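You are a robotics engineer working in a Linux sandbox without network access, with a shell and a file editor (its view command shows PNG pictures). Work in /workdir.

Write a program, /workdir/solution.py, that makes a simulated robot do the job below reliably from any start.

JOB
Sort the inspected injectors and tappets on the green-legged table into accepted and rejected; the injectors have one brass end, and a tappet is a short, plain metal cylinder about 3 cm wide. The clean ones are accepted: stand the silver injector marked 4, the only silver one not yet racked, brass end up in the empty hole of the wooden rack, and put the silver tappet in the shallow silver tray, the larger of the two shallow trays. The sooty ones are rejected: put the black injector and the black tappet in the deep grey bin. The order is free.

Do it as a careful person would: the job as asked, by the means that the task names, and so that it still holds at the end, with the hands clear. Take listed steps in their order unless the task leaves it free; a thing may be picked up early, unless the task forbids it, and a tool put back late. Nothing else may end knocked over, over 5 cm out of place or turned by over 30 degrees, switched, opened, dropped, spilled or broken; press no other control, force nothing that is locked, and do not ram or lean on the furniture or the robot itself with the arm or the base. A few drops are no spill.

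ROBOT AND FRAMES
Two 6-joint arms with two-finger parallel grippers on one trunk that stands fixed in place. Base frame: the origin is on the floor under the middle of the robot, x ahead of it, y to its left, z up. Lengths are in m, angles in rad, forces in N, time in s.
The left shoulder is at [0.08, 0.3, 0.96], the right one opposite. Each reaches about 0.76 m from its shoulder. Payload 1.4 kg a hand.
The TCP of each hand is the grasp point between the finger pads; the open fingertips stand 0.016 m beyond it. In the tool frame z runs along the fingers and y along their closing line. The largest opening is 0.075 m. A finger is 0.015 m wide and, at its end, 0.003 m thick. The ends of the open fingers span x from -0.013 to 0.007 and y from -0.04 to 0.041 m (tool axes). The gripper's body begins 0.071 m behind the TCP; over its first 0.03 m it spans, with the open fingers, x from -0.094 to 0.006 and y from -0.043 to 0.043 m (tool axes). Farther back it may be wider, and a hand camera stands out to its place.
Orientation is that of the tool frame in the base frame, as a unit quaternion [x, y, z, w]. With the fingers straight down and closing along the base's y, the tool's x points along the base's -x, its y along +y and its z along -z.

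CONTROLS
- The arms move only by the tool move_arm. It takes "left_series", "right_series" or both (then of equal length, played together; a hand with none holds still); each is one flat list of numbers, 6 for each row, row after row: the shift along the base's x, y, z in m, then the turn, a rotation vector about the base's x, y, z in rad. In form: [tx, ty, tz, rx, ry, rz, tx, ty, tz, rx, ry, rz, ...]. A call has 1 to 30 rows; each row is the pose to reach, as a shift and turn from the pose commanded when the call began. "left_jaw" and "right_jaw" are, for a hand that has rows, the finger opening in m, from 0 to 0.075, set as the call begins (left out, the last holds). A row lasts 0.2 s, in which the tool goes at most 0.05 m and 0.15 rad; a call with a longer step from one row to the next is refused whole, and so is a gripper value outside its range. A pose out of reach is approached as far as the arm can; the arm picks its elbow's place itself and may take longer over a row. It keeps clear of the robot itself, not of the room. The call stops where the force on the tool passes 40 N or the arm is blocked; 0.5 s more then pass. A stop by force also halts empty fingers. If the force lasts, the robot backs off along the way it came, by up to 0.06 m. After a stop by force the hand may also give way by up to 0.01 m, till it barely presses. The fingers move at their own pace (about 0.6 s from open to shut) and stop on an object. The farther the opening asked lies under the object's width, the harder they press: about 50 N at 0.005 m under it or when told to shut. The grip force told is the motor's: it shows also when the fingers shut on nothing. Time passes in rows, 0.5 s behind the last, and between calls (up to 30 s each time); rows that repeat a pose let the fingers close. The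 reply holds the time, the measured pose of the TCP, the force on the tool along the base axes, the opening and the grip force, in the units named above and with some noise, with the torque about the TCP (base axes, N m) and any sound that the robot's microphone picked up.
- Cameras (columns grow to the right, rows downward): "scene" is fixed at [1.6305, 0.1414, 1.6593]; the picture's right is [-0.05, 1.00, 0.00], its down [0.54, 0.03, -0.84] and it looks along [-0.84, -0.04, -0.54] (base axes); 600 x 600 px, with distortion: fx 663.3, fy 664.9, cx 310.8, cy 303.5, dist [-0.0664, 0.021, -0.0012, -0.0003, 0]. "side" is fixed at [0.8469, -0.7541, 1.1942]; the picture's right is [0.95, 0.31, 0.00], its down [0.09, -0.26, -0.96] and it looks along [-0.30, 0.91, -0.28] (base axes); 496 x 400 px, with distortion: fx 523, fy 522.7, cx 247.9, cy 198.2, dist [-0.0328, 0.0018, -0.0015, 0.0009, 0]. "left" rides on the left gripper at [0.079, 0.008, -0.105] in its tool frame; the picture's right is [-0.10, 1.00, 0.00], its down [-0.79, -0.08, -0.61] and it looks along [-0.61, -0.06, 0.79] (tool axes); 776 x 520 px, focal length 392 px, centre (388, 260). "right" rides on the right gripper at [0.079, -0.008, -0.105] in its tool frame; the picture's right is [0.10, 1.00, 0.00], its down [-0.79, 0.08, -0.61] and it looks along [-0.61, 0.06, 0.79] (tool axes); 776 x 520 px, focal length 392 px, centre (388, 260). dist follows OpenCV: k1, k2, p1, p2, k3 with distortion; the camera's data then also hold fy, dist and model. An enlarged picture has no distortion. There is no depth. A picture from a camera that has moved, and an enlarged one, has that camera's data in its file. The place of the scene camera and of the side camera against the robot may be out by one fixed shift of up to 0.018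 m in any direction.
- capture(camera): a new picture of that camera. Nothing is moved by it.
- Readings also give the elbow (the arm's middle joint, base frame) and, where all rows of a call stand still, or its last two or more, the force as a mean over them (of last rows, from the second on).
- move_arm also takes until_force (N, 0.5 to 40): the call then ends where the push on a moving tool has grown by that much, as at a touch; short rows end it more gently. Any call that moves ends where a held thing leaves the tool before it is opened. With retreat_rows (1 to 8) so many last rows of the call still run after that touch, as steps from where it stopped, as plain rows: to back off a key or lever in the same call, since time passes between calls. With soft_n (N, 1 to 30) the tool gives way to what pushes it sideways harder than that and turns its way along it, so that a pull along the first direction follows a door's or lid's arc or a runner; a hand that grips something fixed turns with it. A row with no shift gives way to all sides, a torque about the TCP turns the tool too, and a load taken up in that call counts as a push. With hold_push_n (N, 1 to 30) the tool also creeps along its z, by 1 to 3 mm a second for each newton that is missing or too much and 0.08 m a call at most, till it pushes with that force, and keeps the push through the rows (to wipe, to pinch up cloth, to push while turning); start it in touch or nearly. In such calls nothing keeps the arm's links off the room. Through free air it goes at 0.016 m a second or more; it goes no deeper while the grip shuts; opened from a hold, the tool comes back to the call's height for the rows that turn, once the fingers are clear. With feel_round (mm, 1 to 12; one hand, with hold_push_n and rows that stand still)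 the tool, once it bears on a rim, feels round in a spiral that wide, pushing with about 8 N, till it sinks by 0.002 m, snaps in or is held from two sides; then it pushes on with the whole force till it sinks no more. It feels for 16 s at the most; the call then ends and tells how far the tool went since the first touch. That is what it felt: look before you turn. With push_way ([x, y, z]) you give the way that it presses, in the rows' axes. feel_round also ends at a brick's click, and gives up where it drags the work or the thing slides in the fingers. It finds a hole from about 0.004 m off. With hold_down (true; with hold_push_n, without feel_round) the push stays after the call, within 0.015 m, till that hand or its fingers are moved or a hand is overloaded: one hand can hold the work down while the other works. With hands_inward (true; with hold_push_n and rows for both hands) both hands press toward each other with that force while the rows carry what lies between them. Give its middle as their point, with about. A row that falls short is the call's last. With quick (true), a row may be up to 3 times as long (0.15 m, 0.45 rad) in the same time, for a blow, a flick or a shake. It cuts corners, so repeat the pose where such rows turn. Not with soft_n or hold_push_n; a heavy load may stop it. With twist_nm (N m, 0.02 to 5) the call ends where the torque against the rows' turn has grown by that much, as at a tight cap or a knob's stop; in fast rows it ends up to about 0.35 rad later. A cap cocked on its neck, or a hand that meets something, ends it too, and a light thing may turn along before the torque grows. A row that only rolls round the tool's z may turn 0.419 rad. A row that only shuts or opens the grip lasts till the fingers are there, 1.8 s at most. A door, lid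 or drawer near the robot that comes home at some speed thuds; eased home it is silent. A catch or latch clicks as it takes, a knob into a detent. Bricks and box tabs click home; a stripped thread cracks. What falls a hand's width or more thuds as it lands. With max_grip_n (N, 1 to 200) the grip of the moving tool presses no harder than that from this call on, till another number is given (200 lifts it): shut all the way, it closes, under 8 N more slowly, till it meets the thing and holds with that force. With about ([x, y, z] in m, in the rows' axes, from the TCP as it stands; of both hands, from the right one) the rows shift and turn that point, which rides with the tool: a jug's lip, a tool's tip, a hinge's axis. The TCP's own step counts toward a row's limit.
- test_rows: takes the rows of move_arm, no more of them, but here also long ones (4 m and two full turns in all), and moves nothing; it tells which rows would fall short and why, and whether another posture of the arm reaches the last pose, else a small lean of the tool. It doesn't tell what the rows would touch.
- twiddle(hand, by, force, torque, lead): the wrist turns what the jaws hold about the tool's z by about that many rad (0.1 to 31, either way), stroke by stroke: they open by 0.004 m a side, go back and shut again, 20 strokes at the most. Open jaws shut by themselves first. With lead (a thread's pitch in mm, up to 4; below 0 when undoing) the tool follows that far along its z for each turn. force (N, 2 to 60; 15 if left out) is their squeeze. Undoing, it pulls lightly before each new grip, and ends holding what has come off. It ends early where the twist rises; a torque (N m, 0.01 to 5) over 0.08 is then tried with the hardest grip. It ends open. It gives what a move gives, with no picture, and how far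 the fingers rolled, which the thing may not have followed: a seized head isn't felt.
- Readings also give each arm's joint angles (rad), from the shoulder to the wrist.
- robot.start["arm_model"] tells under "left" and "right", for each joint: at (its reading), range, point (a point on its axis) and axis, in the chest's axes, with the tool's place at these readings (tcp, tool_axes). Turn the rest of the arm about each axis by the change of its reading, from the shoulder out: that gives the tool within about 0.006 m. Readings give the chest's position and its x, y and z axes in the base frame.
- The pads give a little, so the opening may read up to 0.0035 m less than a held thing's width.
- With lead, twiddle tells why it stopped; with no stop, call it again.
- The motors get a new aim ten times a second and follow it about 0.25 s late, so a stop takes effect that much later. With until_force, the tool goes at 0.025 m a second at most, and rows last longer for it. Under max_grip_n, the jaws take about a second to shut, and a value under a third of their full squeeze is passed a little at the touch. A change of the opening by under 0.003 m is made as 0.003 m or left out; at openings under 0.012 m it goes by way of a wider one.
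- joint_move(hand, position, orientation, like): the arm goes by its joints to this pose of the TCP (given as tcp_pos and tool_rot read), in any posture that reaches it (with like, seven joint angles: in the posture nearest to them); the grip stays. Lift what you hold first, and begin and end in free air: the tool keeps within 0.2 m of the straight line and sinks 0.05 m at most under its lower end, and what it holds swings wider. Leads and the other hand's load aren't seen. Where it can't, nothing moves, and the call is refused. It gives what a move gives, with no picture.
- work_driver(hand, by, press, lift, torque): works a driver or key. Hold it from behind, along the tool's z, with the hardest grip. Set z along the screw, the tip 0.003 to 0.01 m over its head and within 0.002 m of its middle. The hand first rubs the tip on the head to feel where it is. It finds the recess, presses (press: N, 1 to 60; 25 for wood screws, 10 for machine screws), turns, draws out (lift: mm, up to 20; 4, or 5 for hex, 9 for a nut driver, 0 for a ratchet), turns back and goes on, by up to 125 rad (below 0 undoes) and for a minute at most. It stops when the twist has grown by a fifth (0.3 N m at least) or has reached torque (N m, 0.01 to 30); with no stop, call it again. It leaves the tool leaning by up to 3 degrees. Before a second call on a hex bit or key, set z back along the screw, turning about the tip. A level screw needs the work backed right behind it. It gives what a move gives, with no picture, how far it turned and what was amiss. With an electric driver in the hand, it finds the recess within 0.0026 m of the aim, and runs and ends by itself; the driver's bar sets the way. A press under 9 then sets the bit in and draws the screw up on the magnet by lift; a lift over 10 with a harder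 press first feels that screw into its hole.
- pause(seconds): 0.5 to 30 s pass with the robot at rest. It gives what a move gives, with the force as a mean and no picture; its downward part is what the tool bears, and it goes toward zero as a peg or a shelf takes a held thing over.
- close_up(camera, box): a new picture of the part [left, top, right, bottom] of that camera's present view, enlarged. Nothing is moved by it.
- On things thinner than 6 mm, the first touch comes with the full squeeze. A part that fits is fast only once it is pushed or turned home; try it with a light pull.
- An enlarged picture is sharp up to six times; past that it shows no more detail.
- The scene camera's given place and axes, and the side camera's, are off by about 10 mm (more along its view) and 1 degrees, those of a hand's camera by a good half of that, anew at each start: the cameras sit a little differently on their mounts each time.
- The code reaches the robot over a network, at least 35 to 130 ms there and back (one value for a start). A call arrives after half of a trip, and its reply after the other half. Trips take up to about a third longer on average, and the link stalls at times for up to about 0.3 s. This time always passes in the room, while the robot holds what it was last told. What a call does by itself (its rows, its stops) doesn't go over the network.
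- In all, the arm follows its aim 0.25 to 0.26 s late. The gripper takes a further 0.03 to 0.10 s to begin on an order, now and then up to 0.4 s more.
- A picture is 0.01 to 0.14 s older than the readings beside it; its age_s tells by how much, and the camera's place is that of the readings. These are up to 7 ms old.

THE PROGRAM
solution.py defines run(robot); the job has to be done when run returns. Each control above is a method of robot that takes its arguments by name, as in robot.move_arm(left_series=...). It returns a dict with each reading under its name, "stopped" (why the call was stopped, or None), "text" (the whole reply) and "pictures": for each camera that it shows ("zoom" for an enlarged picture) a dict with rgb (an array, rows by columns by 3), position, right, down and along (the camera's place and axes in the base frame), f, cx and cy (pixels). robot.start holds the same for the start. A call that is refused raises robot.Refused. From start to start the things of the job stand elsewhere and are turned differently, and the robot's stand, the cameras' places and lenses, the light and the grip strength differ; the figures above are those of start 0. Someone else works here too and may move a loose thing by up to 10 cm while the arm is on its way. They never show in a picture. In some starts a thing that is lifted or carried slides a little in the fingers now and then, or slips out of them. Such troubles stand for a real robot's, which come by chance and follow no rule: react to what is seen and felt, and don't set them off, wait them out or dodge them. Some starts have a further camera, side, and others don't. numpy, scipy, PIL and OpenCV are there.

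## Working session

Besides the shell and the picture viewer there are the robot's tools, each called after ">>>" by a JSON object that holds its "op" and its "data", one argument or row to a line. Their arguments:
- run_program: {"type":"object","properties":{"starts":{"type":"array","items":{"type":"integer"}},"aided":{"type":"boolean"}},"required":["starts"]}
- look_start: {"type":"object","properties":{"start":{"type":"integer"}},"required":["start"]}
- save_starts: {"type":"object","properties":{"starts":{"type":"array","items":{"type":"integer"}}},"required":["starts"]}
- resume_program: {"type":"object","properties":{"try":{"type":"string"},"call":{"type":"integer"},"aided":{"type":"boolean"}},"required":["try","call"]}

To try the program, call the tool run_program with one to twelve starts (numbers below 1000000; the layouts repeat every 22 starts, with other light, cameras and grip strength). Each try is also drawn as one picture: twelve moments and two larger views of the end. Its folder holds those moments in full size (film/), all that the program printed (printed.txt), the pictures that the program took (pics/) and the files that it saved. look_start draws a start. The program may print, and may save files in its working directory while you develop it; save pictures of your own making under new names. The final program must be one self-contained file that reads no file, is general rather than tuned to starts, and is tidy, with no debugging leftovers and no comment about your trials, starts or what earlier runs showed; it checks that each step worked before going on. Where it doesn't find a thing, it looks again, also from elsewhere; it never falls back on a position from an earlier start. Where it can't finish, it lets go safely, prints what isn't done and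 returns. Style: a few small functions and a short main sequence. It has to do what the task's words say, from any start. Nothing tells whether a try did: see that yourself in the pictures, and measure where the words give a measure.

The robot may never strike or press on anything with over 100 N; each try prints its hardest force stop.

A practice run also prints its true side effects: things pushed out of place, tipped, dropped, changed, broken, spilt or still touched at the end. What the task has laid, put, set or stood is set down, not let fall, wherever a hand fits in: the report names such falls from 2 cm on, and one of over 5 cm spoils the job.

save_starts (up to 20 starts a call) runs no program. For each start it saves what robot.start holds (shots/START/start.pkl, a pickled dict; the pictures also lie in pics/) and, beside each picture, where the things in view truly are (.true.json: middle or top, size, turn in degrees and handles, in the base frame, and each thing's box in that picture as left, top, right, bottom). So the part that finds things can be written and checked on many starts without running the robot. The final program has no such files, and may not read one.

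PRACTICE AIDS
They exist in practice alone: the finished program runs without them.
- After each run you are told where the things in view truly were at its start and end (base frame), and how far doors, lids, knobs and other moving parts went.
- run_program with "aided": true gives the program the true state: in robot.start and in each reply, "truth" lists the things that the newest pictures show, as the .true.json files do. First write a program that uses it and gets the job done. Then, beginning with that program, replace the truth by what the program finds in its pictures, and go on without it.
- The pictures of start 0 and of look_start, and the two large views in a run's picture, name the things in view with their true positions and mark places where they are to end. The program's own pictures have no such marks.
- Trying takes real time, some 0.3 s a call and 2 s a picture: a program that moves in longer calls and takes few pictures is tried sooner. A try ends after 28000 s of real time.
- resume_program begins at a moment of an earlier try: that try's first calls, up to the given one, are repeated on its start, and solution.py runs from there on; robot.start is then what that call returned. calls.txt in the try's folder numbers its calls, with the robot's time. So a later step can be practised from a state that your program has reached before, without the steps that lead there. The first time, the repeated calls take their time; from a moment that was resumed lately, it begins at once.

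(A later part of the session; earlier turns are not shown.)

>>> {"op": "run_program", "data": {
  "starts": [131,132,133,134,135,136]
}}

```text
start 131: the program ran to its end; ended at 311 s after 152 calls; force stops 0; side effects: none; picture: runs/015_start131/film.png
truly, at the start (base frame, m): diesel injector middle [0.546, -0.073, 0.902], turned 5.0 degrees; injector rack fourth hole top [0.69, -0.067, 0.855], turned -90.0 degrees; bucket tappet middle [0.564, 0.243, 0.862], turned -121.0 degrees; tappet tray middle [0.72, 0.23, 0.861], turned -90.0 degrees; sooty injector middle [0.585, -0.207, 0.864], turned -63.0 degrees; parts bin middle [0.715, -0.2, 0.885], turned -180.0 degrees; sooty tappet middle [0.659, -0.401, 0.862], turned -16.0 degrees; diesel injector middle [0.69, 0.077, 0.908], turned 180.0 degrees; diesel injector middle [0.69, 0.029, 0.908], turned -180.0 degrees; diesel injector middle [0.69, -0.019, 0.908], turned -180.0 degrees; injector rack middle [0.69, 0.005, 0.875], turned -90.0 degrees
truly, at the end (base frame, m): diesel injector middle [0.69, -0.069, 0.908], turned 11.0 degrees; injector rack fourth hole top [0.69, -0.067, 0.855], turned -90.0 degrees; bucket tappet middle [0.693, 0.218, 0.865], turned -121.0 degrees; tappet tray middle [0.72, 0.23, 0.861], turned -90.0 degrees; sooty injector middle [0.71, -0.233, 0.867], turned 9.0 degrees; parts bin middle [0.715, -0.2, 0.885], turned 180.0 degrees; sooty tappet middle [0.733, -0.163, 0.865], turned 7.0 degrees; diesel injector middle [0.69, 0.077, 0.908], turned 180.0 degrees; diesel injector middle [0.69, -0.019, 0.908], turned 180.0 degrees; diesel injector middle [0.69, 0.029, 0.908], turned 180.0 degrees; injector rack middle [0.69, 0.005, 0.875],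 turned -90.0 degrees; m-ten bolt middle [0.83, 0.12, 0.868], turned -90.0 degrees
TEST: dropped
silver injector: in the rack
black injector: in the bin
black tappet: in the bin
silver tappet: in the tray

start 132: the program ran to its end; ended at 411 s after 172 calls; force stops 0; side effects: none; picture: runs/015_start132/film.png
truly, at the start (base frame, m): diesel injector middle [0.53, -0.097, 0.902], turned -2.0 degrees; injector rack fourth hole top [0.69, -0.017, 0.855], turned -90.0 degrees; bucket tappet middle [0.616, 0.189, 0.862], turned -135.0 degrees; tappet tray middle [0.654, 0.36, 0.861], turned -141.0 degrees; sooty injector middle [0.527, -0.181, 0.864], turned 61.0 degrees; parts bin middle [0.715, -0.15, 0.885], turned -180.0 degrees; sooty tappet middle [0.633, -0.292, 0.862], turned -170.0 degrees; diesel injector middle [0.69, 0.127, 0.908], turned 180.0 degrees; diesel injector middle [0.69, 0.079, 0.908], turned -180.0 degrees; injector rack middle [0.69, 0.055, 0.875], turned -90.0 degrees; diesel injector middle [0.69, 0.031, 0.908], turned -180.0 degrees
truly, at the end (base frame, m): diesel injector middle [0.69, -0.019, 0.908], turned 85.0 degrees; injector rack fourth hole top [0.69, -0.017, 0.855], turned -90.0 degrees; bucket tappet middle [0.642, 0.363, 0.865], turned -35.0 degrees; tappet tray middle [0.654, 0.36, 0.861], turned -141.0 degrees; sooty injector middle [0.711, -0.17, 0.867], turned 9.0 degrees; parts bin middle [0.715, -0.15, 0.885], turned -180.0 degrees; sooty tappet middle [0.702, -0.119, 0.865], turned 149.0 degrees; diesel injector middle [0.69, 0.127, 0.908], turned 180.0 degrees; diesel injector middle [0.69, 0.079, 0.908], turned 180.0 degrees; diesel injector middle [0.69, 0.031, 0.908],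 turned 180.0 degrees; injector rack middle [0.69, 0.055, 0.875], turned -90.0 degrees
TEST: dropped
silver injector: in the rack
black injector: in the bin
black tappet: in the bin
silver tappet: in the tray

start 133: the program ran to its end; ended at 581 s after 251 calls; force stops 0; side effects: none; picture: runs/015_start133/film.png
truly, at the start (base frame, m): diesel injector middle [0.603, -0.101, 0.902], turned -109.0 degrees; injector rack fourth hole top [0.69, -0.067, 0.855], turned -90.0 degrees; bucket tappet middle [0.557, 0.199, 0.862], turned -14.0 degrees; tappet tray middle [0.72, 0.23, 0.861], turned -90.0 degrees; sooty injector middle [0.538, -0.171, 0.864], turned 153.0 degrees; parts bin middle [0.715, -0.2, 0.885], turned -180.0 degrees; sooty tappet middle [0.544, -0.34, 0.862], turned -18.0 degrees; diesel injector middle [0.69, 0.077, 0.908], turned 180.0 degrees; diesel injector middle [0.69, 0.029, 0.908], turned -180.0 degrees; diesel injector middle [0.69, -0.019, 0.908], turned -180.0 degrees; injector rack middle [0.69, 0.005, 0.875], turned -90.0 degrees
truly, at the end (base frame, m): diesel injector middle [0.688, -0.066, 0.908], turned -153.0 degrees; injector rack fourth hole top [0.69, -0.067, 0.855], turned -90.0 degrees; bucket tappet middle [0.698, 0.26, 0.865], turned -7.0 degrees; tappet tray middle [0.72, 0.23, 0.861], turned -90.0 degrees; sooty injector middle [0.719, -0.179, 0.867], turned -168.0 degrees; parts bin middle [0.716, -0.2, 0.885], turned -180.0 degrees; sooty tappet middle [0.719, -0.232, 0.865], turned -20.0 degrees; diesel injector middle [0.69, 0.077, 0.908], turned 180.0 degrees; diesel injector middle [0.69, 0.029, 0.908], turned 180.0 degrees; diesel injector middle [0.69, -0.019, 0.908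], turned 180.0 degrees; injector rack middle [0.69, 0.005, 0.875], turned -90.0 degrees; m-ten bolt middle [0.83, 0.12, 0.868], turned -90.0 degrees
TEST: dropped
the silver injector slipped out of the fingers
silver injector: in the rack
black injector: in the bin
black tappet: in the bin
silver tappet: in the tray

start 134: the program ran to its end; ended at 552 s after 241 calls; force stops 0; side effects: none; picture: runs/015_start134/film.png
truly, at the start (base frame, m): diesel injector middle [0.59, -0.035, 0.902], turned -163.0 degrees; injector rack fourth hole top [0.69, -0.017, 0.855], turned -90.0 degrees; bucket tappet middle [0.583, 0.128, 0.862], turned -11.0 degrees; tappet tray middle [0.66, 0.367, 0.861], turned -151.0 degrees; sooty injector middle [0.544, -0.268, 0.864], turned 8.0 degrees; parts bin middle [0.715, -0.15, 0.885], turned -180.0 degrees; sooty tappet middle [0.597, -0.339, 0.862], turned 86.0 degrees; diesel injector middle [0.69, 0.127, 0.908], turned 180.0 degrees; diesel injector middle [0.69, 0.079, 0.908], turned -180.0 degrees; injector rack middle [0.69, 0.055, 0.875], turned -90.0 degrees; diesel injector middle [0.69, 0.031, 0.908], turned -180.0 degrees
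truly, at the end (base frame, m): diesel injector middle [0.689, -0.019, 0.909], turned 29.0 degrees; injector rack fourth hole top [0.69, -0.017, 0.855], turned -90.0 degrees; bucket tappet middle [0.652, 0.369, 0.865], turned -13.0 degrees; tappet tray middle [0.66, 0.367, 0.861], turned -151.0 degrees; sooty injector middle [0.694, -0.098, 0.865], turned -13.0 degrees; parts bin middle [0.715, -0.15, 0.885], turned -180.0 degrees; sooty tappet middle [0.716, -0.172, 0.865], turned 144.0 degrees; diesel injector middle [0.69, 0.127, 0.908], turned 180.0 degrees; diesel injector middle [0.69, 0.079, 0.908], turned 180.0 degrees; diesel injector middle [0.69, 0.031, 0.908], turned 180.0 degrees; injector rack middle [0.69, 0.055, 0.875], turned -90.0 degrees; m-ten bolt middle [0.83, 0.17, 0.868], turned -90.0 degrees; m-ten bolt middle [0.83, 0.125, 0.868], turned -90.0 degrees; spanner middle [0.84, -0.082, 0.853], turned -78.0 degrees
TEST: dropped
the black injector slipped out of the fingers
the black injector slipped out of the fingers
silver injector: in the rack
black injector: in the bin
black tappet: in the bin
silver tappet: in the tray

start 135: the program ran to its end; ended at 412 s after 189 calls; force stops 0; side effects: none; picture: runs/015_start135/film.png
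truly, at the start (base frame, m): diesel injector middle [0.529, -0.038, 0.902], turned -41.0 degrees; injector rack fourth hole top [0.69, -0.017, 0.855], turned -90.0 degrees; bucket tappet middle [0.573, 0.27, 0.862], turned -140.0 degrees; tappet tray middle [0.72, 0.28, 0.861], turned -90.0 degrees; sooty injector middle [0.531, -0.142, 0.864], turned -126.0 degrees; parts bin middle [0.689, -0.19, 0.885], turned 172.0 degrees; sooty tappet middle [0.522, -0.342, 0.862], turned -114.0 degrees; diesel injector middle [0.69, 0.127, 0.908], turned 180.0 degrees; diesel injector middle [0.69, 0.079, 0.908], turned -180.0 degrees; injector rack middle [0.69, 0.055, 0.875], turned -90.0 degrees; diesel injector middle [0.69, 0.031, 0.908], turned -180.0 degrees
truly, at the end (base frame, m): diesel injector middle [0.691, -0.017, 0.908], turned -29.0 degrees; injector rack fourth hole top [0.69, -0.017, 0.855], turned -90.0 degrees; bucket tappet middle [0.699, 0.285, 0.865], turned -141.0 degrees; tappet tray middle [0.72, 0.28, 0.861], turned -90.0 degrees; sooty injector middle [0.695, -0.185, 0.867], turned -179.0 degrees; parts bin middle [0.689, -0.19, 0.885], turned 172.0 degrees; sooty tappet middle [0.664, -0.222, 0.865], turned -138.0 degrees; diesel injector middle [0.69, 0.127, 0.908], turned 180.0 degrees; diesel injector middle [0.69, 0.079, 0.908], turned -180.0 degrees; diesel injector middle [0.69, 0.031, 0.908], turned -180.0 degrees; injector rack middle [0.69, 0.055, 0.875], turned -90.0 degrees
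TEST: dropped
silver injector: in the rack
black injector: in the bin
black tappet: in the bin
silver tappet: in the tray

start 136: the program ran to its end; ended at 449 s after 204 calls; force stops 0; side effects: none; picture: runs/015_start136/film.png
truly, at the start (base frame, m): diesel injector middle [0.594, -0.093, 0.902], turned -2.0 degrees; injector rack fourth hole top [0.69, -0.017, 0.855], turned -90.0 degrees; bucket tappet middle [0.647, 0.204, 0.862], turned -99.0 degrees; tappet tray middle [0.672, 0.324, 0.861], turned 8.0 degrees; sooty injector middle [0.521, -0.113, 0.864], turned 78.0 degrees; parts bin middle [0.715, -0.15, 0.885], turned -180.0 degrees; sooty tappet middle [0.596, -0.337, 0.862], turned -5.0 degrees; diesel injector middle [0.69, 0.127, 0.908], turned 180.0 degrees; diesel injector middle [0.69, 0.079, 0.908], turned -180.0 degrees; injector rack middle [0.69, 0.055, 0.875], turned -90.0 degrees; diesel injector middle [0.69, 0.031, 0.908], turned -180.0 degrees
truly, at the end (base frame, m): diesel injector middle [0.69, -0.016, 0.908], turned 88.0 degrees; injector rack fourth hole top [0.69, -0.017, 0.855], turned -90.0 degrees; bucket tappet middle [0.656, 0.326, 0.865], turned -55.0 degrees; tappet tray middle [0.672, 0.324, 0.861], turned 8.0 degrees; sooty injector middle [0.724, -0.176, 0.866], turned 2.0 degrees; parts bin middle [0.721, -0.153, 0.885], turned 178.0 degrees; sooty tappet middle [0.731, -0.12, 0.865], turned 15.0 degrees; diesel injector middle [0.69, 0.127, 0.908], turned -180.0 degrees; diesel injector middle [0.69, 0.079, 0.908], turned -180.0 degrees; diesel injector middle [0.69, 0.031, 0.908], turned -180.0 degrees; injector rack middle [0.69, 0.055, 0.875], turned -90.0 degrees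; m-ten bolt middle [0.83, 0.125, 0.868], turned -90.0 degrees; m-ten bolt middle [0.83, 0.17, 0.868], turned -90.0 degrees
TEST: dropped
silver injector: in the rack
black injector: in the bin
black tappet: in the bin
silver tappet: in the tray
```

```bash
cd /workdir && wc -l src/*.py && ls runs | tail -20
```

```text
  208 src/a_shapes.py
  175 src/b_vision.py
   80 src/c_search.py
  172 src/d_hand.py
  133 src/e_world.py
  157 src/f_plan.py
  195 src/g_job.py
 1120 total
013_start110
013_start111
014_start112
014_start113
014_start114
014_start115
014_start116
014_start117
014_start118
014_start119
014_start120
014_start121
014_start129
014_start130
015_start131
015_start132
015_start133
015_start134
015_start135
015_start136
```

```bash
cd /workdir && cat src/a_shapes.py src/b_vision.py src/c_search.py
```

```text
import copy
import itertools

import cv2
import numpy as np
from scipy.spatial.transform import Rotation

TABLE_Z = 0.85
UP = np.array([0.0, 0.0, 1.0])


# ---------------------------------------------------------------- geometry

def turn(vectors):
    vectors = np.asarray(vectors, float)
    return Rotation.from_rotvec(vectors.reshape(-1, 3)).as_matrix().reshape(vectors.shape[:-1] + (3, 3))


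def unit(v):
    return v / (np.linalg.norm(v, axis=-1, keepdims=True) + 1e-12)


def grid(*axes):
    return np.stack(np.meshgrid(*axes, indexing="ij"), -1).reshape(-1, len(axes))


def pose(position=(0, 0, 0), rotation=np.eye(3)):
    """A 4 x 4 pose, or a stack of them."""
    position, rotation = np.asarray(position, float), np.asarray(rotation)
    out = np.zeros(np.broadcast_shapes(position.shape[:-1], rotation.shape[:-2]) + (4, 4))
    out[..., :3, :3], out[..., :3, 3], out[..., 3, 3] = rotation, position, 1
    return out


def spun(axis, degrees):
    """Poses that are only turned, about axis 0, 1 or 2."""
    return pose(rotation=turn(np.radians(degrees)[..., None] * np.eye(3)[axis]))


def apply(frame, points):
    return points @ np.swapaxes(frame[..., :3, :3], -1, -2) + frame[..., None, :3, 3]


def nudged(frame, step):
    """The frame shifted by step[:3] and turned about its own origin by step[3:]."""
    return pose(frame[..., :3, 3] + step[..., :3], turn(step[..., 3:]) @ frame[..., :3, :3])


def step_between(a, b):
    twist = Rotation.from_matrix(b[..., :3, :3] @ a[:3, :3].T).as_rotvec()
    return np.concatenate([b[..., :3, 3] - a[:3, 3], twist], -1)


def dot(a, b):
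    return (a * b).sum(-1, keepdims=True)


def raised(frame, height):
    return pose(np.multiply.outer(height, UP)) @ frame


def backed(frame, distance):
    return frame @ pose(np.multiply.outer(distance, -UP))


def swing(a, b):
    """The shortest turn that takes direction a to direction b."""
    axis = np.cross(a, b)
    return turn(unit(axis) * np.arctan2(np.linalg.norm(axis), a @ b))


def carried(frame, old, new):
    """The frame taken along by a round part whose middle and axis go from one pose to another."""
    return pose(new[:3, 3], swing(old[:3, 2], new[:3, 2])) @ pose(-old[:3, 3]) @ frame


def apart(a, b):
    """How far the middles of two poses lie apart, with the angle between their axes counted at 5 cm."""
    return np.linalg.norm(a[:3, 3] - b[:3, 3]) + 0.05 * np.linalg.norm(a[:3, 2] - b[:3, 2])


def spread(millimetres, degrees):
    """How far a pose may be off, along and about the three axes."""
    return np.r_[np.ones(3) * millimetres / 1000, np.radians(np.ones(3) * degrees)]


# ---------------------------------------------------------------- shapes (drawn in mm)

class Solid:
    """A convex body between two rings of corners, with its faces and edges."""

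    def __init__(self, ring0, ring1, colour, drawn=True):
        a, b = np.array(ring0) / 1000, np.array(ring1) / 1000
        a2, b2, n = np.roll(a, -1, 0), np.roll(b, -1, 0), len(a)
        self.corners, self.colour, self.drawn = np.r_[a, b], colour, drawn
        self.centre = self.corners.mean(0)
        self.middles = np.r_[(a + a2 + b + b2) / 4, [a.mean(0), b.mean(0)]]
        areas = np.r_[np.cross(b2 - a, b - a2), [np.cross(a, a2).sum(0), np.cross(b, b2).sum(0)]] / 2
        self.areas = areas * np.sign(dot(self.middles - self.centre, areas))
        self.normals = unit(self.areas)
        self.offsets = (self.normals * self.middles).sum(1)
        k = np.arange(n)
        self.edges = np.stack([np.r_[a, b, a], np.r_[a2, b2, b]], 1)
        self.faces = np.stack([np.r_[k, k, k], np.r_[[n] * n, [n + 1] * n, (k - 1) % n]], 1)
        self.sharp = self.normals[self.faces].prod(1).sum(1) < 0.7

    def seen_edges(self, eye):
        front = (self.normals @ eye > self.offsets)[self.faces].sum(1)
        return self.edges[self.drawn & ((front == 1) | (front == 2) & self.sharp)]

    def hides(self, eye, points):
        a = self.normals @ eye - self.offsets + 4e-4
        b = points @ self.normals.T - self.offsets + 4e-4
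        t = a / (a - b + 1e-12)
        enter = np.where(a > 0, np.where(b < 0, t, 2), 0).max(1)
        return enter < np.where((a <= 0) & (b > 0), t, 1).min(1)


def ring(radius, z, x=0, sides=20):
    a = np.arange(sides) * 2 * np.pi / sides
    return np.c_[x + radius * np.sin(a), radius * np.cos(a), np.full(sides, z)]


def rod(radius, z0, z1, colour, x=0, sides=20):
    return Solid(ring(radius, z0, x, sides), ring(radius, z1, x, sides), colour)


def oblong(xs, ys, z):
    return [(xs[i], ys[j], z) for i, j in ((0, 0), (1, 0), (1, 1), (0, 1))]


def box(xs, ys, zs, colour="dark"):
    return Solid(oblong(xs, ys, zs[0]), oblong(xs, ys, zs[1]), colour)


def open_box(x, y, height, wall, floor):
    sides = [((s * x, s * (x - wall)), (-y, y)) for s in (-1, 1)] + [((-x, x), (s * y, s * (y - wall))) for s in (-1, 1)]
    return [box((-x, x), (-y, y), (0, floor), "grey")] + [box(*side, (0, height), "grey") for side in sides]


def turned(profile, colour, sides=20):
    """A body of revolution from (radius, height) pairs."""
    rings = [ring(radius, z, 0, sides) for radius, z in profile]
    return [Solid(a, b, colour) for a, b in zip(rings, rings[1:])]


def injector(colour, x=0, z=0):
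    """Nozzle, body, hexagon and brass end, about the middle of the hexagon."""
    return [rod(4.2, z - 69, z - 44, "dark", x), rod(10.5, z - 44, z - 9, colour, x),
            rod(15.6, z - 9, z + 9, colour, x, sides=6), rod(6.7, z + 9, z + 36, "warm", x)]


def chamfered_injector(colour):
    nozzle, _, _, brass = injector(colour)
    return [nozzle, *turned([(9.5, -44), (10.5, -43), (10.5, -10), (9.5, -9)], colour),
            *turned([(14.1, -9), (15.6, -7.5), (15.6, 7.5), (14.1, 9)], colour, sides=6), brass]


def tappet(colour, grooves=()):
    """A cylinder with chamfered ends, about its middle."""
    return turned([(14.2, -12.5), *[(15.4, z) for z in (-11.3, *grooves, 11.3)], (14.2, 12.5)], colour)


def rack():
    """A plate with four tubes; the one at x = 72 is empty."""
    solids = [box((-100, 100), (-29, 29), (0, 6), "warm"), rod(12.5, 49, 50.5, "warm", 72)]
    solids += [rod(21.5, 6, 50, "warm", x) for x in (-72, -24, 24, 72)]
    return solids + [s for x in (-72, -24, 24) for s in injector("steel", x, 75)]


def fingers(opening):
    """The fingers in the tool frame; only the edges of their outline are drawn."""
    solids, half = [], opening * 500
    for s in (-1, 1):
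        tip, middle, root = (oblong(xs, (s * half, s * (half + thick)), z) for xs, thick, z in
                             (((-5.6, 6.3), 2.6, 16), ((-26.9, 6.9), 7, -11.4), ((-41.4, 7.6), 20.3, -45)))
        solids += [Solid(tip, middle, "dark", np.isin(range(12), (0, 1, 2, 3, 8, 10, 11))),
                   Solid(middle, root, "dark", np.isin(range(12), (8, 10, 11)))]
    return solids


def corners(solids):
    return np.concatenate([s.corners for s in solids])


def edge_dots(solids, gap=0.009):
    edges = np.concatenate([s.edges for s in solids])
    dots = np.concatenate([np.linspace(a, b, int(np.linalg.norm(b - a) / gap) + 2) for a, b in edges])
    return dots[np.unique((dots / 0.004).round(), axis=0, return_index=True)[1]]


def hand_dots(opening):
    """Dots on the gripper's outside in the tool frame: fingers, their roots, palm, motor, camera and its stalk."""
    out = opening * 500 + 22
    roots = Solid(oblong((-42, 8), (-out, out), -45), oblong((-92, 12), (-out, out), -60), "dark")
    return edge_dots(fingers(opening) + [roots, box((-94, 8), (-45, 45), (-100, -71)), rod(32, -190, -100, "dark", -44, 8),
                                         box((71, 95), (-19, 19), (-124, -100)), box((8, 71), (-8, 8), (-116, -106))])


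SHAPES = {
    "rack": rack(),
    "bin": open_box(80, 100, 70, 3, 6),
    "tray": open_box(110, 75, 22, 2, 2),
    "silver injector": chamfered_injector("steel"),
    "black injector": injector("dark"),
    "silver tappet": tappet("steel", (-1.9, 0.8)),
    "black tappet": tappet("dark"),
}


# ---------------------------------------------------------------- pictures

def soft(x):
    return 0.5 + 0.5 * np.tanh(x)


class View:
    """A hand camera's picture. The camera's mount and the (solids, pose) bodies in riders are in the tool frame."""

    def __init__(self, side, picture, mount=np.eye(4), riders=()):
        self.side, self.mount, self.riders = side, mount, riders
        self.stand(np.eye(4))
        self.f, self.middle = picture["f"], np.array([picture["cx"], picture["cy"]]) - 0.5
        above_palm = picture["rgb"][:375].astype(np.float32)
        r, g, b = np.moveaxis(np.log(cv2.GaussianBlur(above_palm, (0, 0), 0.8) + 20), 2, 0)
        self.tones = np.dstack([(r + g + b) / 3, 2 * (r - b), 2 * (r - g)])
        self.size = np.array(r.shape[::-1])
        dx, dy = (cv2.Sobel(self.tones, -1, *k, scale=1 / 8) for k in ((1, 0), (0, 1)))
        xx, xy, yy = (dx * dx).sum(2), (dx * dy).sum(2), (dy * dy).sum(2)
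        self.grain = 0.012 + 1.5 * np.sqrt(np.median((xx + yy)[:200]))
        clear, angle = (xx + yy) / (xx + yy + self.grain ** 2), np.arctan2(2 * xy, xx - yy)
        self.edges = np.float32([clear * np.maximum(np.cos(angle - k * np.pi / 4), 0) ** 2 for k in range(8)])

    def stand(self, tool):
        self.frame, self.near = tool @ self.mount, [(solids, tool @ frame) for solids, frame in self.riders]

    def project(self, points):
        local = (points - self.frame[:3, 3]) @ self.frame[:3, :3]
        return local[..., :2] / np.maximum(local[..., 2:], 0.01) * self.f + self.middle

    def cells(self, points):
        """The rows and columns that show the points."""
        pixels = np.clip(self.project(points).round(), 0, self.size - 1).astype(int)
        return pixels[..., 1], pixels[..., 0]

    def shows(self, points, bodies):
        """Which points lie in the picture with none of the (solids, pose) bodies before them."""
        pixels = self.project(points)
        seen = ((pixels > 3) & (pixels < self.size - 4)).all(-1)
        for solids, frame in bodies + self.near:
            back = np.linalg.inv(frame)
            eye, local = (back @ self.frame)[:3, 3], apply(back, points)
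            for solid in solids:
                seen[seen] = ~solid.hides(eye, local[seen])
        return seen

    def outline(self, bodies, others=(), spacing=4.0):
        """Points along the bodies' visible edges, their normals in the picture, and whose they are."""
        edges = [apply(frame, np.concatenate([s.seen_edges((np.linalg.inv(frame) @ self.frame)[:3, 3]) for s in solids]))
                 for solids, frame in bodies]
        owner = np.repeat(np.arange(len(edges)), [len(e) for e in edges])
        edges = np.concatenate(edges)
        along = np.diff(np.clip(self.project(edges), -500, 1300), axis=1)[:, 0]
        total = np.r_[0, np.cumsum(np.linalg.norm(along, axis=1) + 1e-6)]
        where = np.interp(np.arange(spacing / 2, total[-1], spacing), total, np.arange(len(total)))
        k = where.astype(int)
        ways = edges[k, 1] - edges[k, 0]
        points = edges[k, 0] + (where - k)[:, None] * ways
        normals = unit(self.project(points + 1e-3 * ways) - self.project(points))[:, ::-1] * [1, -1]
        seen = self.shows(points, [*bodies, *others])
        return points[seen], normals[seen], owner[k][seen]

    def nearest_edges(self, pixels, normals, reach):
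        """For each pixel: how far along its normal the nearest clear edge lies, and how clear it is."""
        steps = np.arange(-reach - 1, reach + 1.01, 0.5)
        lines = pixels[:, None] + steps[:, None] * normals[:, None]
        side = 1.2 * normals[:, None, ::-1] * [1, -1]
        tones = sum(cv2.remap(self.tones, np.float32(lines + k * side), None, cv2.INTER_LINEAR,
                              borderMode=cv2.BORDER_REPLICATE) for k in (-1, 0, 1)) / 3
        slope = np.linalg.norm(tones[:, 2:] - tones[:, :-2], axis=2)
        left, mid, right, steps = slope[:, :-2], slope[:, 1:-1], slope[:, 2:], steps[2:-2]
        clear = np.where((mid > left) & (mid >= right), mid / (mid + 2 * self.grain), 0)
        pick = np.arange(len(pixels)), (clear * np.exp(-(steps / reach) ** 2)).argmax(1)
        fine = 0.25 * (right - left)[pick] / np.maximum((2 * mid - left - right)[pick], 1e-6)
        return steps[pick[1]] + np.clip(fine, -0.25, 0.25), clear[pick]


def directions(normals):
    return np.round(np.arctan2(normals[:, 1], normals[:, 0]) * 8 / np.pi).astype(int) % 8


def blurred(maps, width):
    return np.array([cv2.GaussianBlur(m, (0, 0), width) for m in maps])


def best_guess(view, points, normals, flow, wide):
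    """Of many trials within the uncertainty, the step that lays the points best on the edges."""
    pick = np.linspace(0, len(points) - 1, 250).astype(int)
    pixels, way, flow = view.project(points[pick]), directions(normals[pick]), flow[pick]
    _, sizes, axes = np.linalg.svd(flow.reshape(500, -1) / 16, full_matrices=False)
    flow, widths = flow @ axes[:6].T, np.minimum(1.3, wide / (sizes[:6] + 1e-6))
    random, best = np.random.default_rng(0), np.zeros((1, 6))
    for scale in (1, 0.35, 0.12):
        span = scale * (widths * sizes[:6]).max()
        blur, count = np.clip(0.6 * span, 1, 4.5), int(np.clip(400 * span, 1500, 16000))
        steps = np.r_[best, random.choice(best, count) + scale * widths * random.normal(size=(count, 6))]
        columns, rows = np.clip(pixels + np.moveaxis(flow @ steps.T, 2, 0) + 0.5, 0, view.size - 1).astype(int).T
        score = blurred(view.edges, blur)[way[:, None], rows, columns].mean(0)
        best = steps[np.argsort(0.002 * (steps ** 2).sum(1) - score)[:12]]
    return best[0] @ axes[:6]


class Belief:
    """The poses of hands and things, with their joint uncertainty."""

    def __init__(self, shapes):
        self.shapes, self.poses, self.cov = shapes, {}, np.zeros((0, 0))

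    def bodies(self, names):
        return [(self.shapes[name], self.poses[name]) for name in names]

    def put(self, name, frame, slack, follows=()):
        """Set a pose. Its error is the slack plus what it takes over from others, by (name, matrix) pairs."""
        if name not in self.poses:
            self.cov = np.pad(self.cov, (0, 6))
        self.poses = {**self.poses, name: frame}
        part, carry = 6 * list(self.poses).index(name) + np.arange(6), np.eye(len(self.cov))
        carry[part] = np.hstack([dict(follows).get(other, np.zeros((6, 6))) for other in self.poses])
        self.cov = carry @ self.cov @ carry.T
        self.cov[part, part] += slack ** 2 + 1e-12

    def drop(self, name):
        kept = np.repeat([other != name for other in self.poses], 6)
        self.poses, self.cov = {n: p for n, p in self.poses.items() if n != name}, self.cov[np.ix_(kept, kept)]

    def variants(self, view):
        """This belief and, while the camera's tilt is unsure, others with the tilts that it may well have."""
        tilt = np.concatenate([np.r_[0, 0, 0, view.frame[:3, 0]] * (name == view.side) for name in self.poses])
        variance, options = tilt @ self.cov @ tilt, []
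        for angle in np.radians([0, -3.2, 3.2, -6.4, 6.4]):
            if angle ** 2 < 5 * variance:
                options.append(copy.copy(self))
                steps = (self.cov @ tilt * angle / variance).reshape(-1, 6)
                options[-1].poses = dict(zip(self.poses, nudged(np.array(list(self.poses.values())), steps)))
        return options

    def flow(self, view, points, owners):
        """How each point's pixel moves with a step of each pose."""
        pixels = view.project(points)
        pull = np.stack([view.project(points + 1e-5 * e) - pixels for e in np.eye(3)], 2) / 1e-5
        return np.dstack([np.dstack([pull, np.cross((points - frame[:3, 3])[:, None], pull)])
                          * (-1 if name == view.side else (owners == name)[:, None, None])
                          for name, frame in self.poses.items()])

    def fit(self, view, names, others=(), wide=45):
        """A new belief whose named things lie on the picture's edges, and for each of these
        the share of its visible outline that meets an edge and that outline's length."""
        if not names:
            return self, {}
        new, root = copy.copy(self), np.linalg.cholesky(self.cov)
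        start, gone = np.array(list(self.poses.values())), np.zeros(len(root))
        for reach in (None, 6, 4, 3, 2, 2):
            view.stand(new.poses[view.side])
            points, normals, owner = view.outline(new.bodies(names), others)
            if len(points) < 10:
                return self, {name: (0, 0) for name in names}
            flow = new.flow(view, points, np.array(names)[owner]) @ root
            if reach is None:
                gone = best_guess(view, points, normals, flow, wide)
            else:
                slope = (flow * normals[..., None]).sum(1)
                miss, clear = view.nearest_edges(view.project(points), normals, reach)
                miss = miss + slope @ gone
                for width in reach / np.arange(1, 5):
                    weighted = slope.T * (clear / (1 + ((miss - slope @ gone) / width) ** 2)) ** 2 / (2 + reach)
                    firmness = weighted @ slope + np.eye(len(gone))
                    gone = np.linalg.solve(firmness, weighted @ miss)
            new.poses = dict(zip(self.poses, nudged(start, (root @ gone).reshape(-1, 6))))
        new.cov = root @ np.linalg.solve(firmness, root.T)
        met = view.edges[(directions(normals), *view.cells(points))] * (abs(miss - slope @ gone) < 1.5)
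        view.stand(new.poses[view.side])
        return new, {name: (met[owner == k].sum() / max(1, (owner == k).sum()), (owner == k).sum())
                     for k, name in enumerate(names)}


# ---------------------------------------------------------------- finding a thing in a picture

YAWS = spun(2, np.arange(0, 360, 7.5))
STANDING_INJECTOR = raised(spun(2, [0, 20, 40]), 0.069)
LYING_INJECTOR = raised(YAWS @ spun(1, 85.2), 0.0141)
TAPPET_RESTS = [raised(YAWS[:1], 0.0125), raised(YAWS[:24:2] @ spun(1, 90), 0.0154)]
RESTS = {  # how a thing is to be expected, and how else it can come to rest
    "rack": [YAWS], "bin": [YAWS[:24]], "tray": [YAWS[:24]],
    "silver injector": [STANDING_INJECTOR, LYING_INJECTOR], "black injector": [LYING_INJECTOR, STANDING_INJECTOR],
    "black tappet": TAPPET_RESTS, "silver tappet": TAPPET_RESTS,
}
WORK_AREA = grid(np.arange(0.48, 0.8, 0.07), np.arange(-0.56, 0.57, 0.07), [TABLE_Z])


def table_tone(view, known, near=(0, 0, 0), count=None):
    """The tone of the bare table in the picture: of all of it, or of so many spots nearest to a point."""
    spots = grid(np.arange(0.54, 0.8, 0.01), np.arange(-0.5, 0.5, 0.01), [TABLE_Z])
    spots = spots[view.shows(spots, known)]
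    spots = spots[np.argsort(np.linalg.norm(spots - near, axis=1))[:count]]
    return np.median(view.tones[view.cells(spots)] if len(spots) > 20 else view.tones[0], 0)


def likeness(view, known):
    """Maps of how much each pixel is like each colour."""
    light, warmth, _ = np.moveaxis(view.tones - table_tone(view, known), 2, 0)
    warm, cool = soft((warmth - 0.3) / 0.15), soft((-warmth - 0.12) / 0.12)
    dark = soft((-light - 0.4) / 0.2) * (1 - warm)
    dull = np.maximum(cool, soft((-light - 0.25) / 0.2) * (1 - warm))
    for solids, frame in view.near:
        for solid, colour in itertools.product(solids, (warm, dark, dull)):
            cv2.fillConvexPoly(colour, cv2.convexHull(view.project(apply(frame, solid.corners)).astype(np.int32)), 0.3)
    return {"warm": warm, "dark": dark, "grey": dull, "steel": dull}


def unexplained(view, known):
    """The view without the edges that known bodies account for."""
    points, normals, _ = view.outline(known + view.near, spacing=1)
    taken, rest = np.zeros(view.edges.shape, np.uint8), copy.copy(view)
    for offset in (-1, 0, 1):
        taken[((directions(normals) + offset) % 8, *view.cells(points))] = 1
    rest.edges = view.edges * [1 - cv2.dilate(t, np.ones((5, 5))) for t in taken]
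    return rest


def colour_scores(view, colours, solids, frames):
    probes = [(s.colour, (s.centre + corner) / 2) for s in solids for corner in s.corners[::len(s.corners) // 8]]
    probes = probes[::len(probes) // 24 + 1]
    rows, columns = view.cells(apply(frames, np.array([point for _, point in probes])))
    return np.mean([colours[colour][rows[..., k], columns[..., k]] for k, (colour, _) in enumerate(probes)], 0)


def shine(view, known, solids, frame):
    """Above 0 for a clean part, below for a sooty one. Faces that look up mirror the ceiling and tell the most."""
    metal = [s for s in solids if s.colour != "warm"]
    points = apply(frame, np.concatenate([s.middles for s in metal]))
    areas = np.concatenate([s.areas for s in metal]) @ frame[:3, :3].T
    upward, shown = unit(areas)[:, 2], np.maximum(dot(areas, unit(view.frame[:3, 3] - points))[:, 0], 0)
    weights = shown * (0.2 + np.maximum(upward, 0)) * view.shows(points, [*known, (solids, frame)])
    light = view.tones[view.cells(points)][:, 0] - table_tone(view, known, frame[:3, 3], 150)[0]
    return np.average(light - 0.7 * upward, weights=weights + 1e-12) + 0.86


def proposals(view, solids, rests, spots, colours):
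    """The poses round the spots at which the shape's colours and edges best meet the picture."""
    large = np.ptp(solids[0].corners) > 0.1
    steps = np.arange(-0.035, 0.035, 0.005 if large else 0.0025)
    shifts, edges, found = grid(steps, steps, [0]), blurred(view.edges, 3 if large else 1.6), []
    pixels, distance = view.project(spots), np.linalg.norm(spots - view.frame[:3, 3], axis=1)
    plain = distance < min(0.9 if large else 0.62, (view.frame[2, 3] - TABLE_Z) / 0.28)
    for spot, rest in itertools.product(spots[plain & ((pixels > -150) & (pixels < view.size + 150)).all(1)], rests):
        frame = pose(spot) @ rest
        colour = colour_scores(view, colours, solids, pose(frame[:3, 3] + shifts, frame[:3, :3]))
        likely = colour > 0.55
        points, normals, _ = view.outline([(solids, frame)], spacing=9 if large else 4) if likely.any() else ([], 0, 0)
        if len(points) > 8:
            score = colour[likely] * edges[(directions(normals), *view.cells(points + shifts[likely, None]))].mean(1)
            found.append((score.max(), pose(shifts[likely][score.argmax()]) @ frame))
    return [frame for _, frame in sorted(found, key=lambda f: -f[0])[:6]]
```

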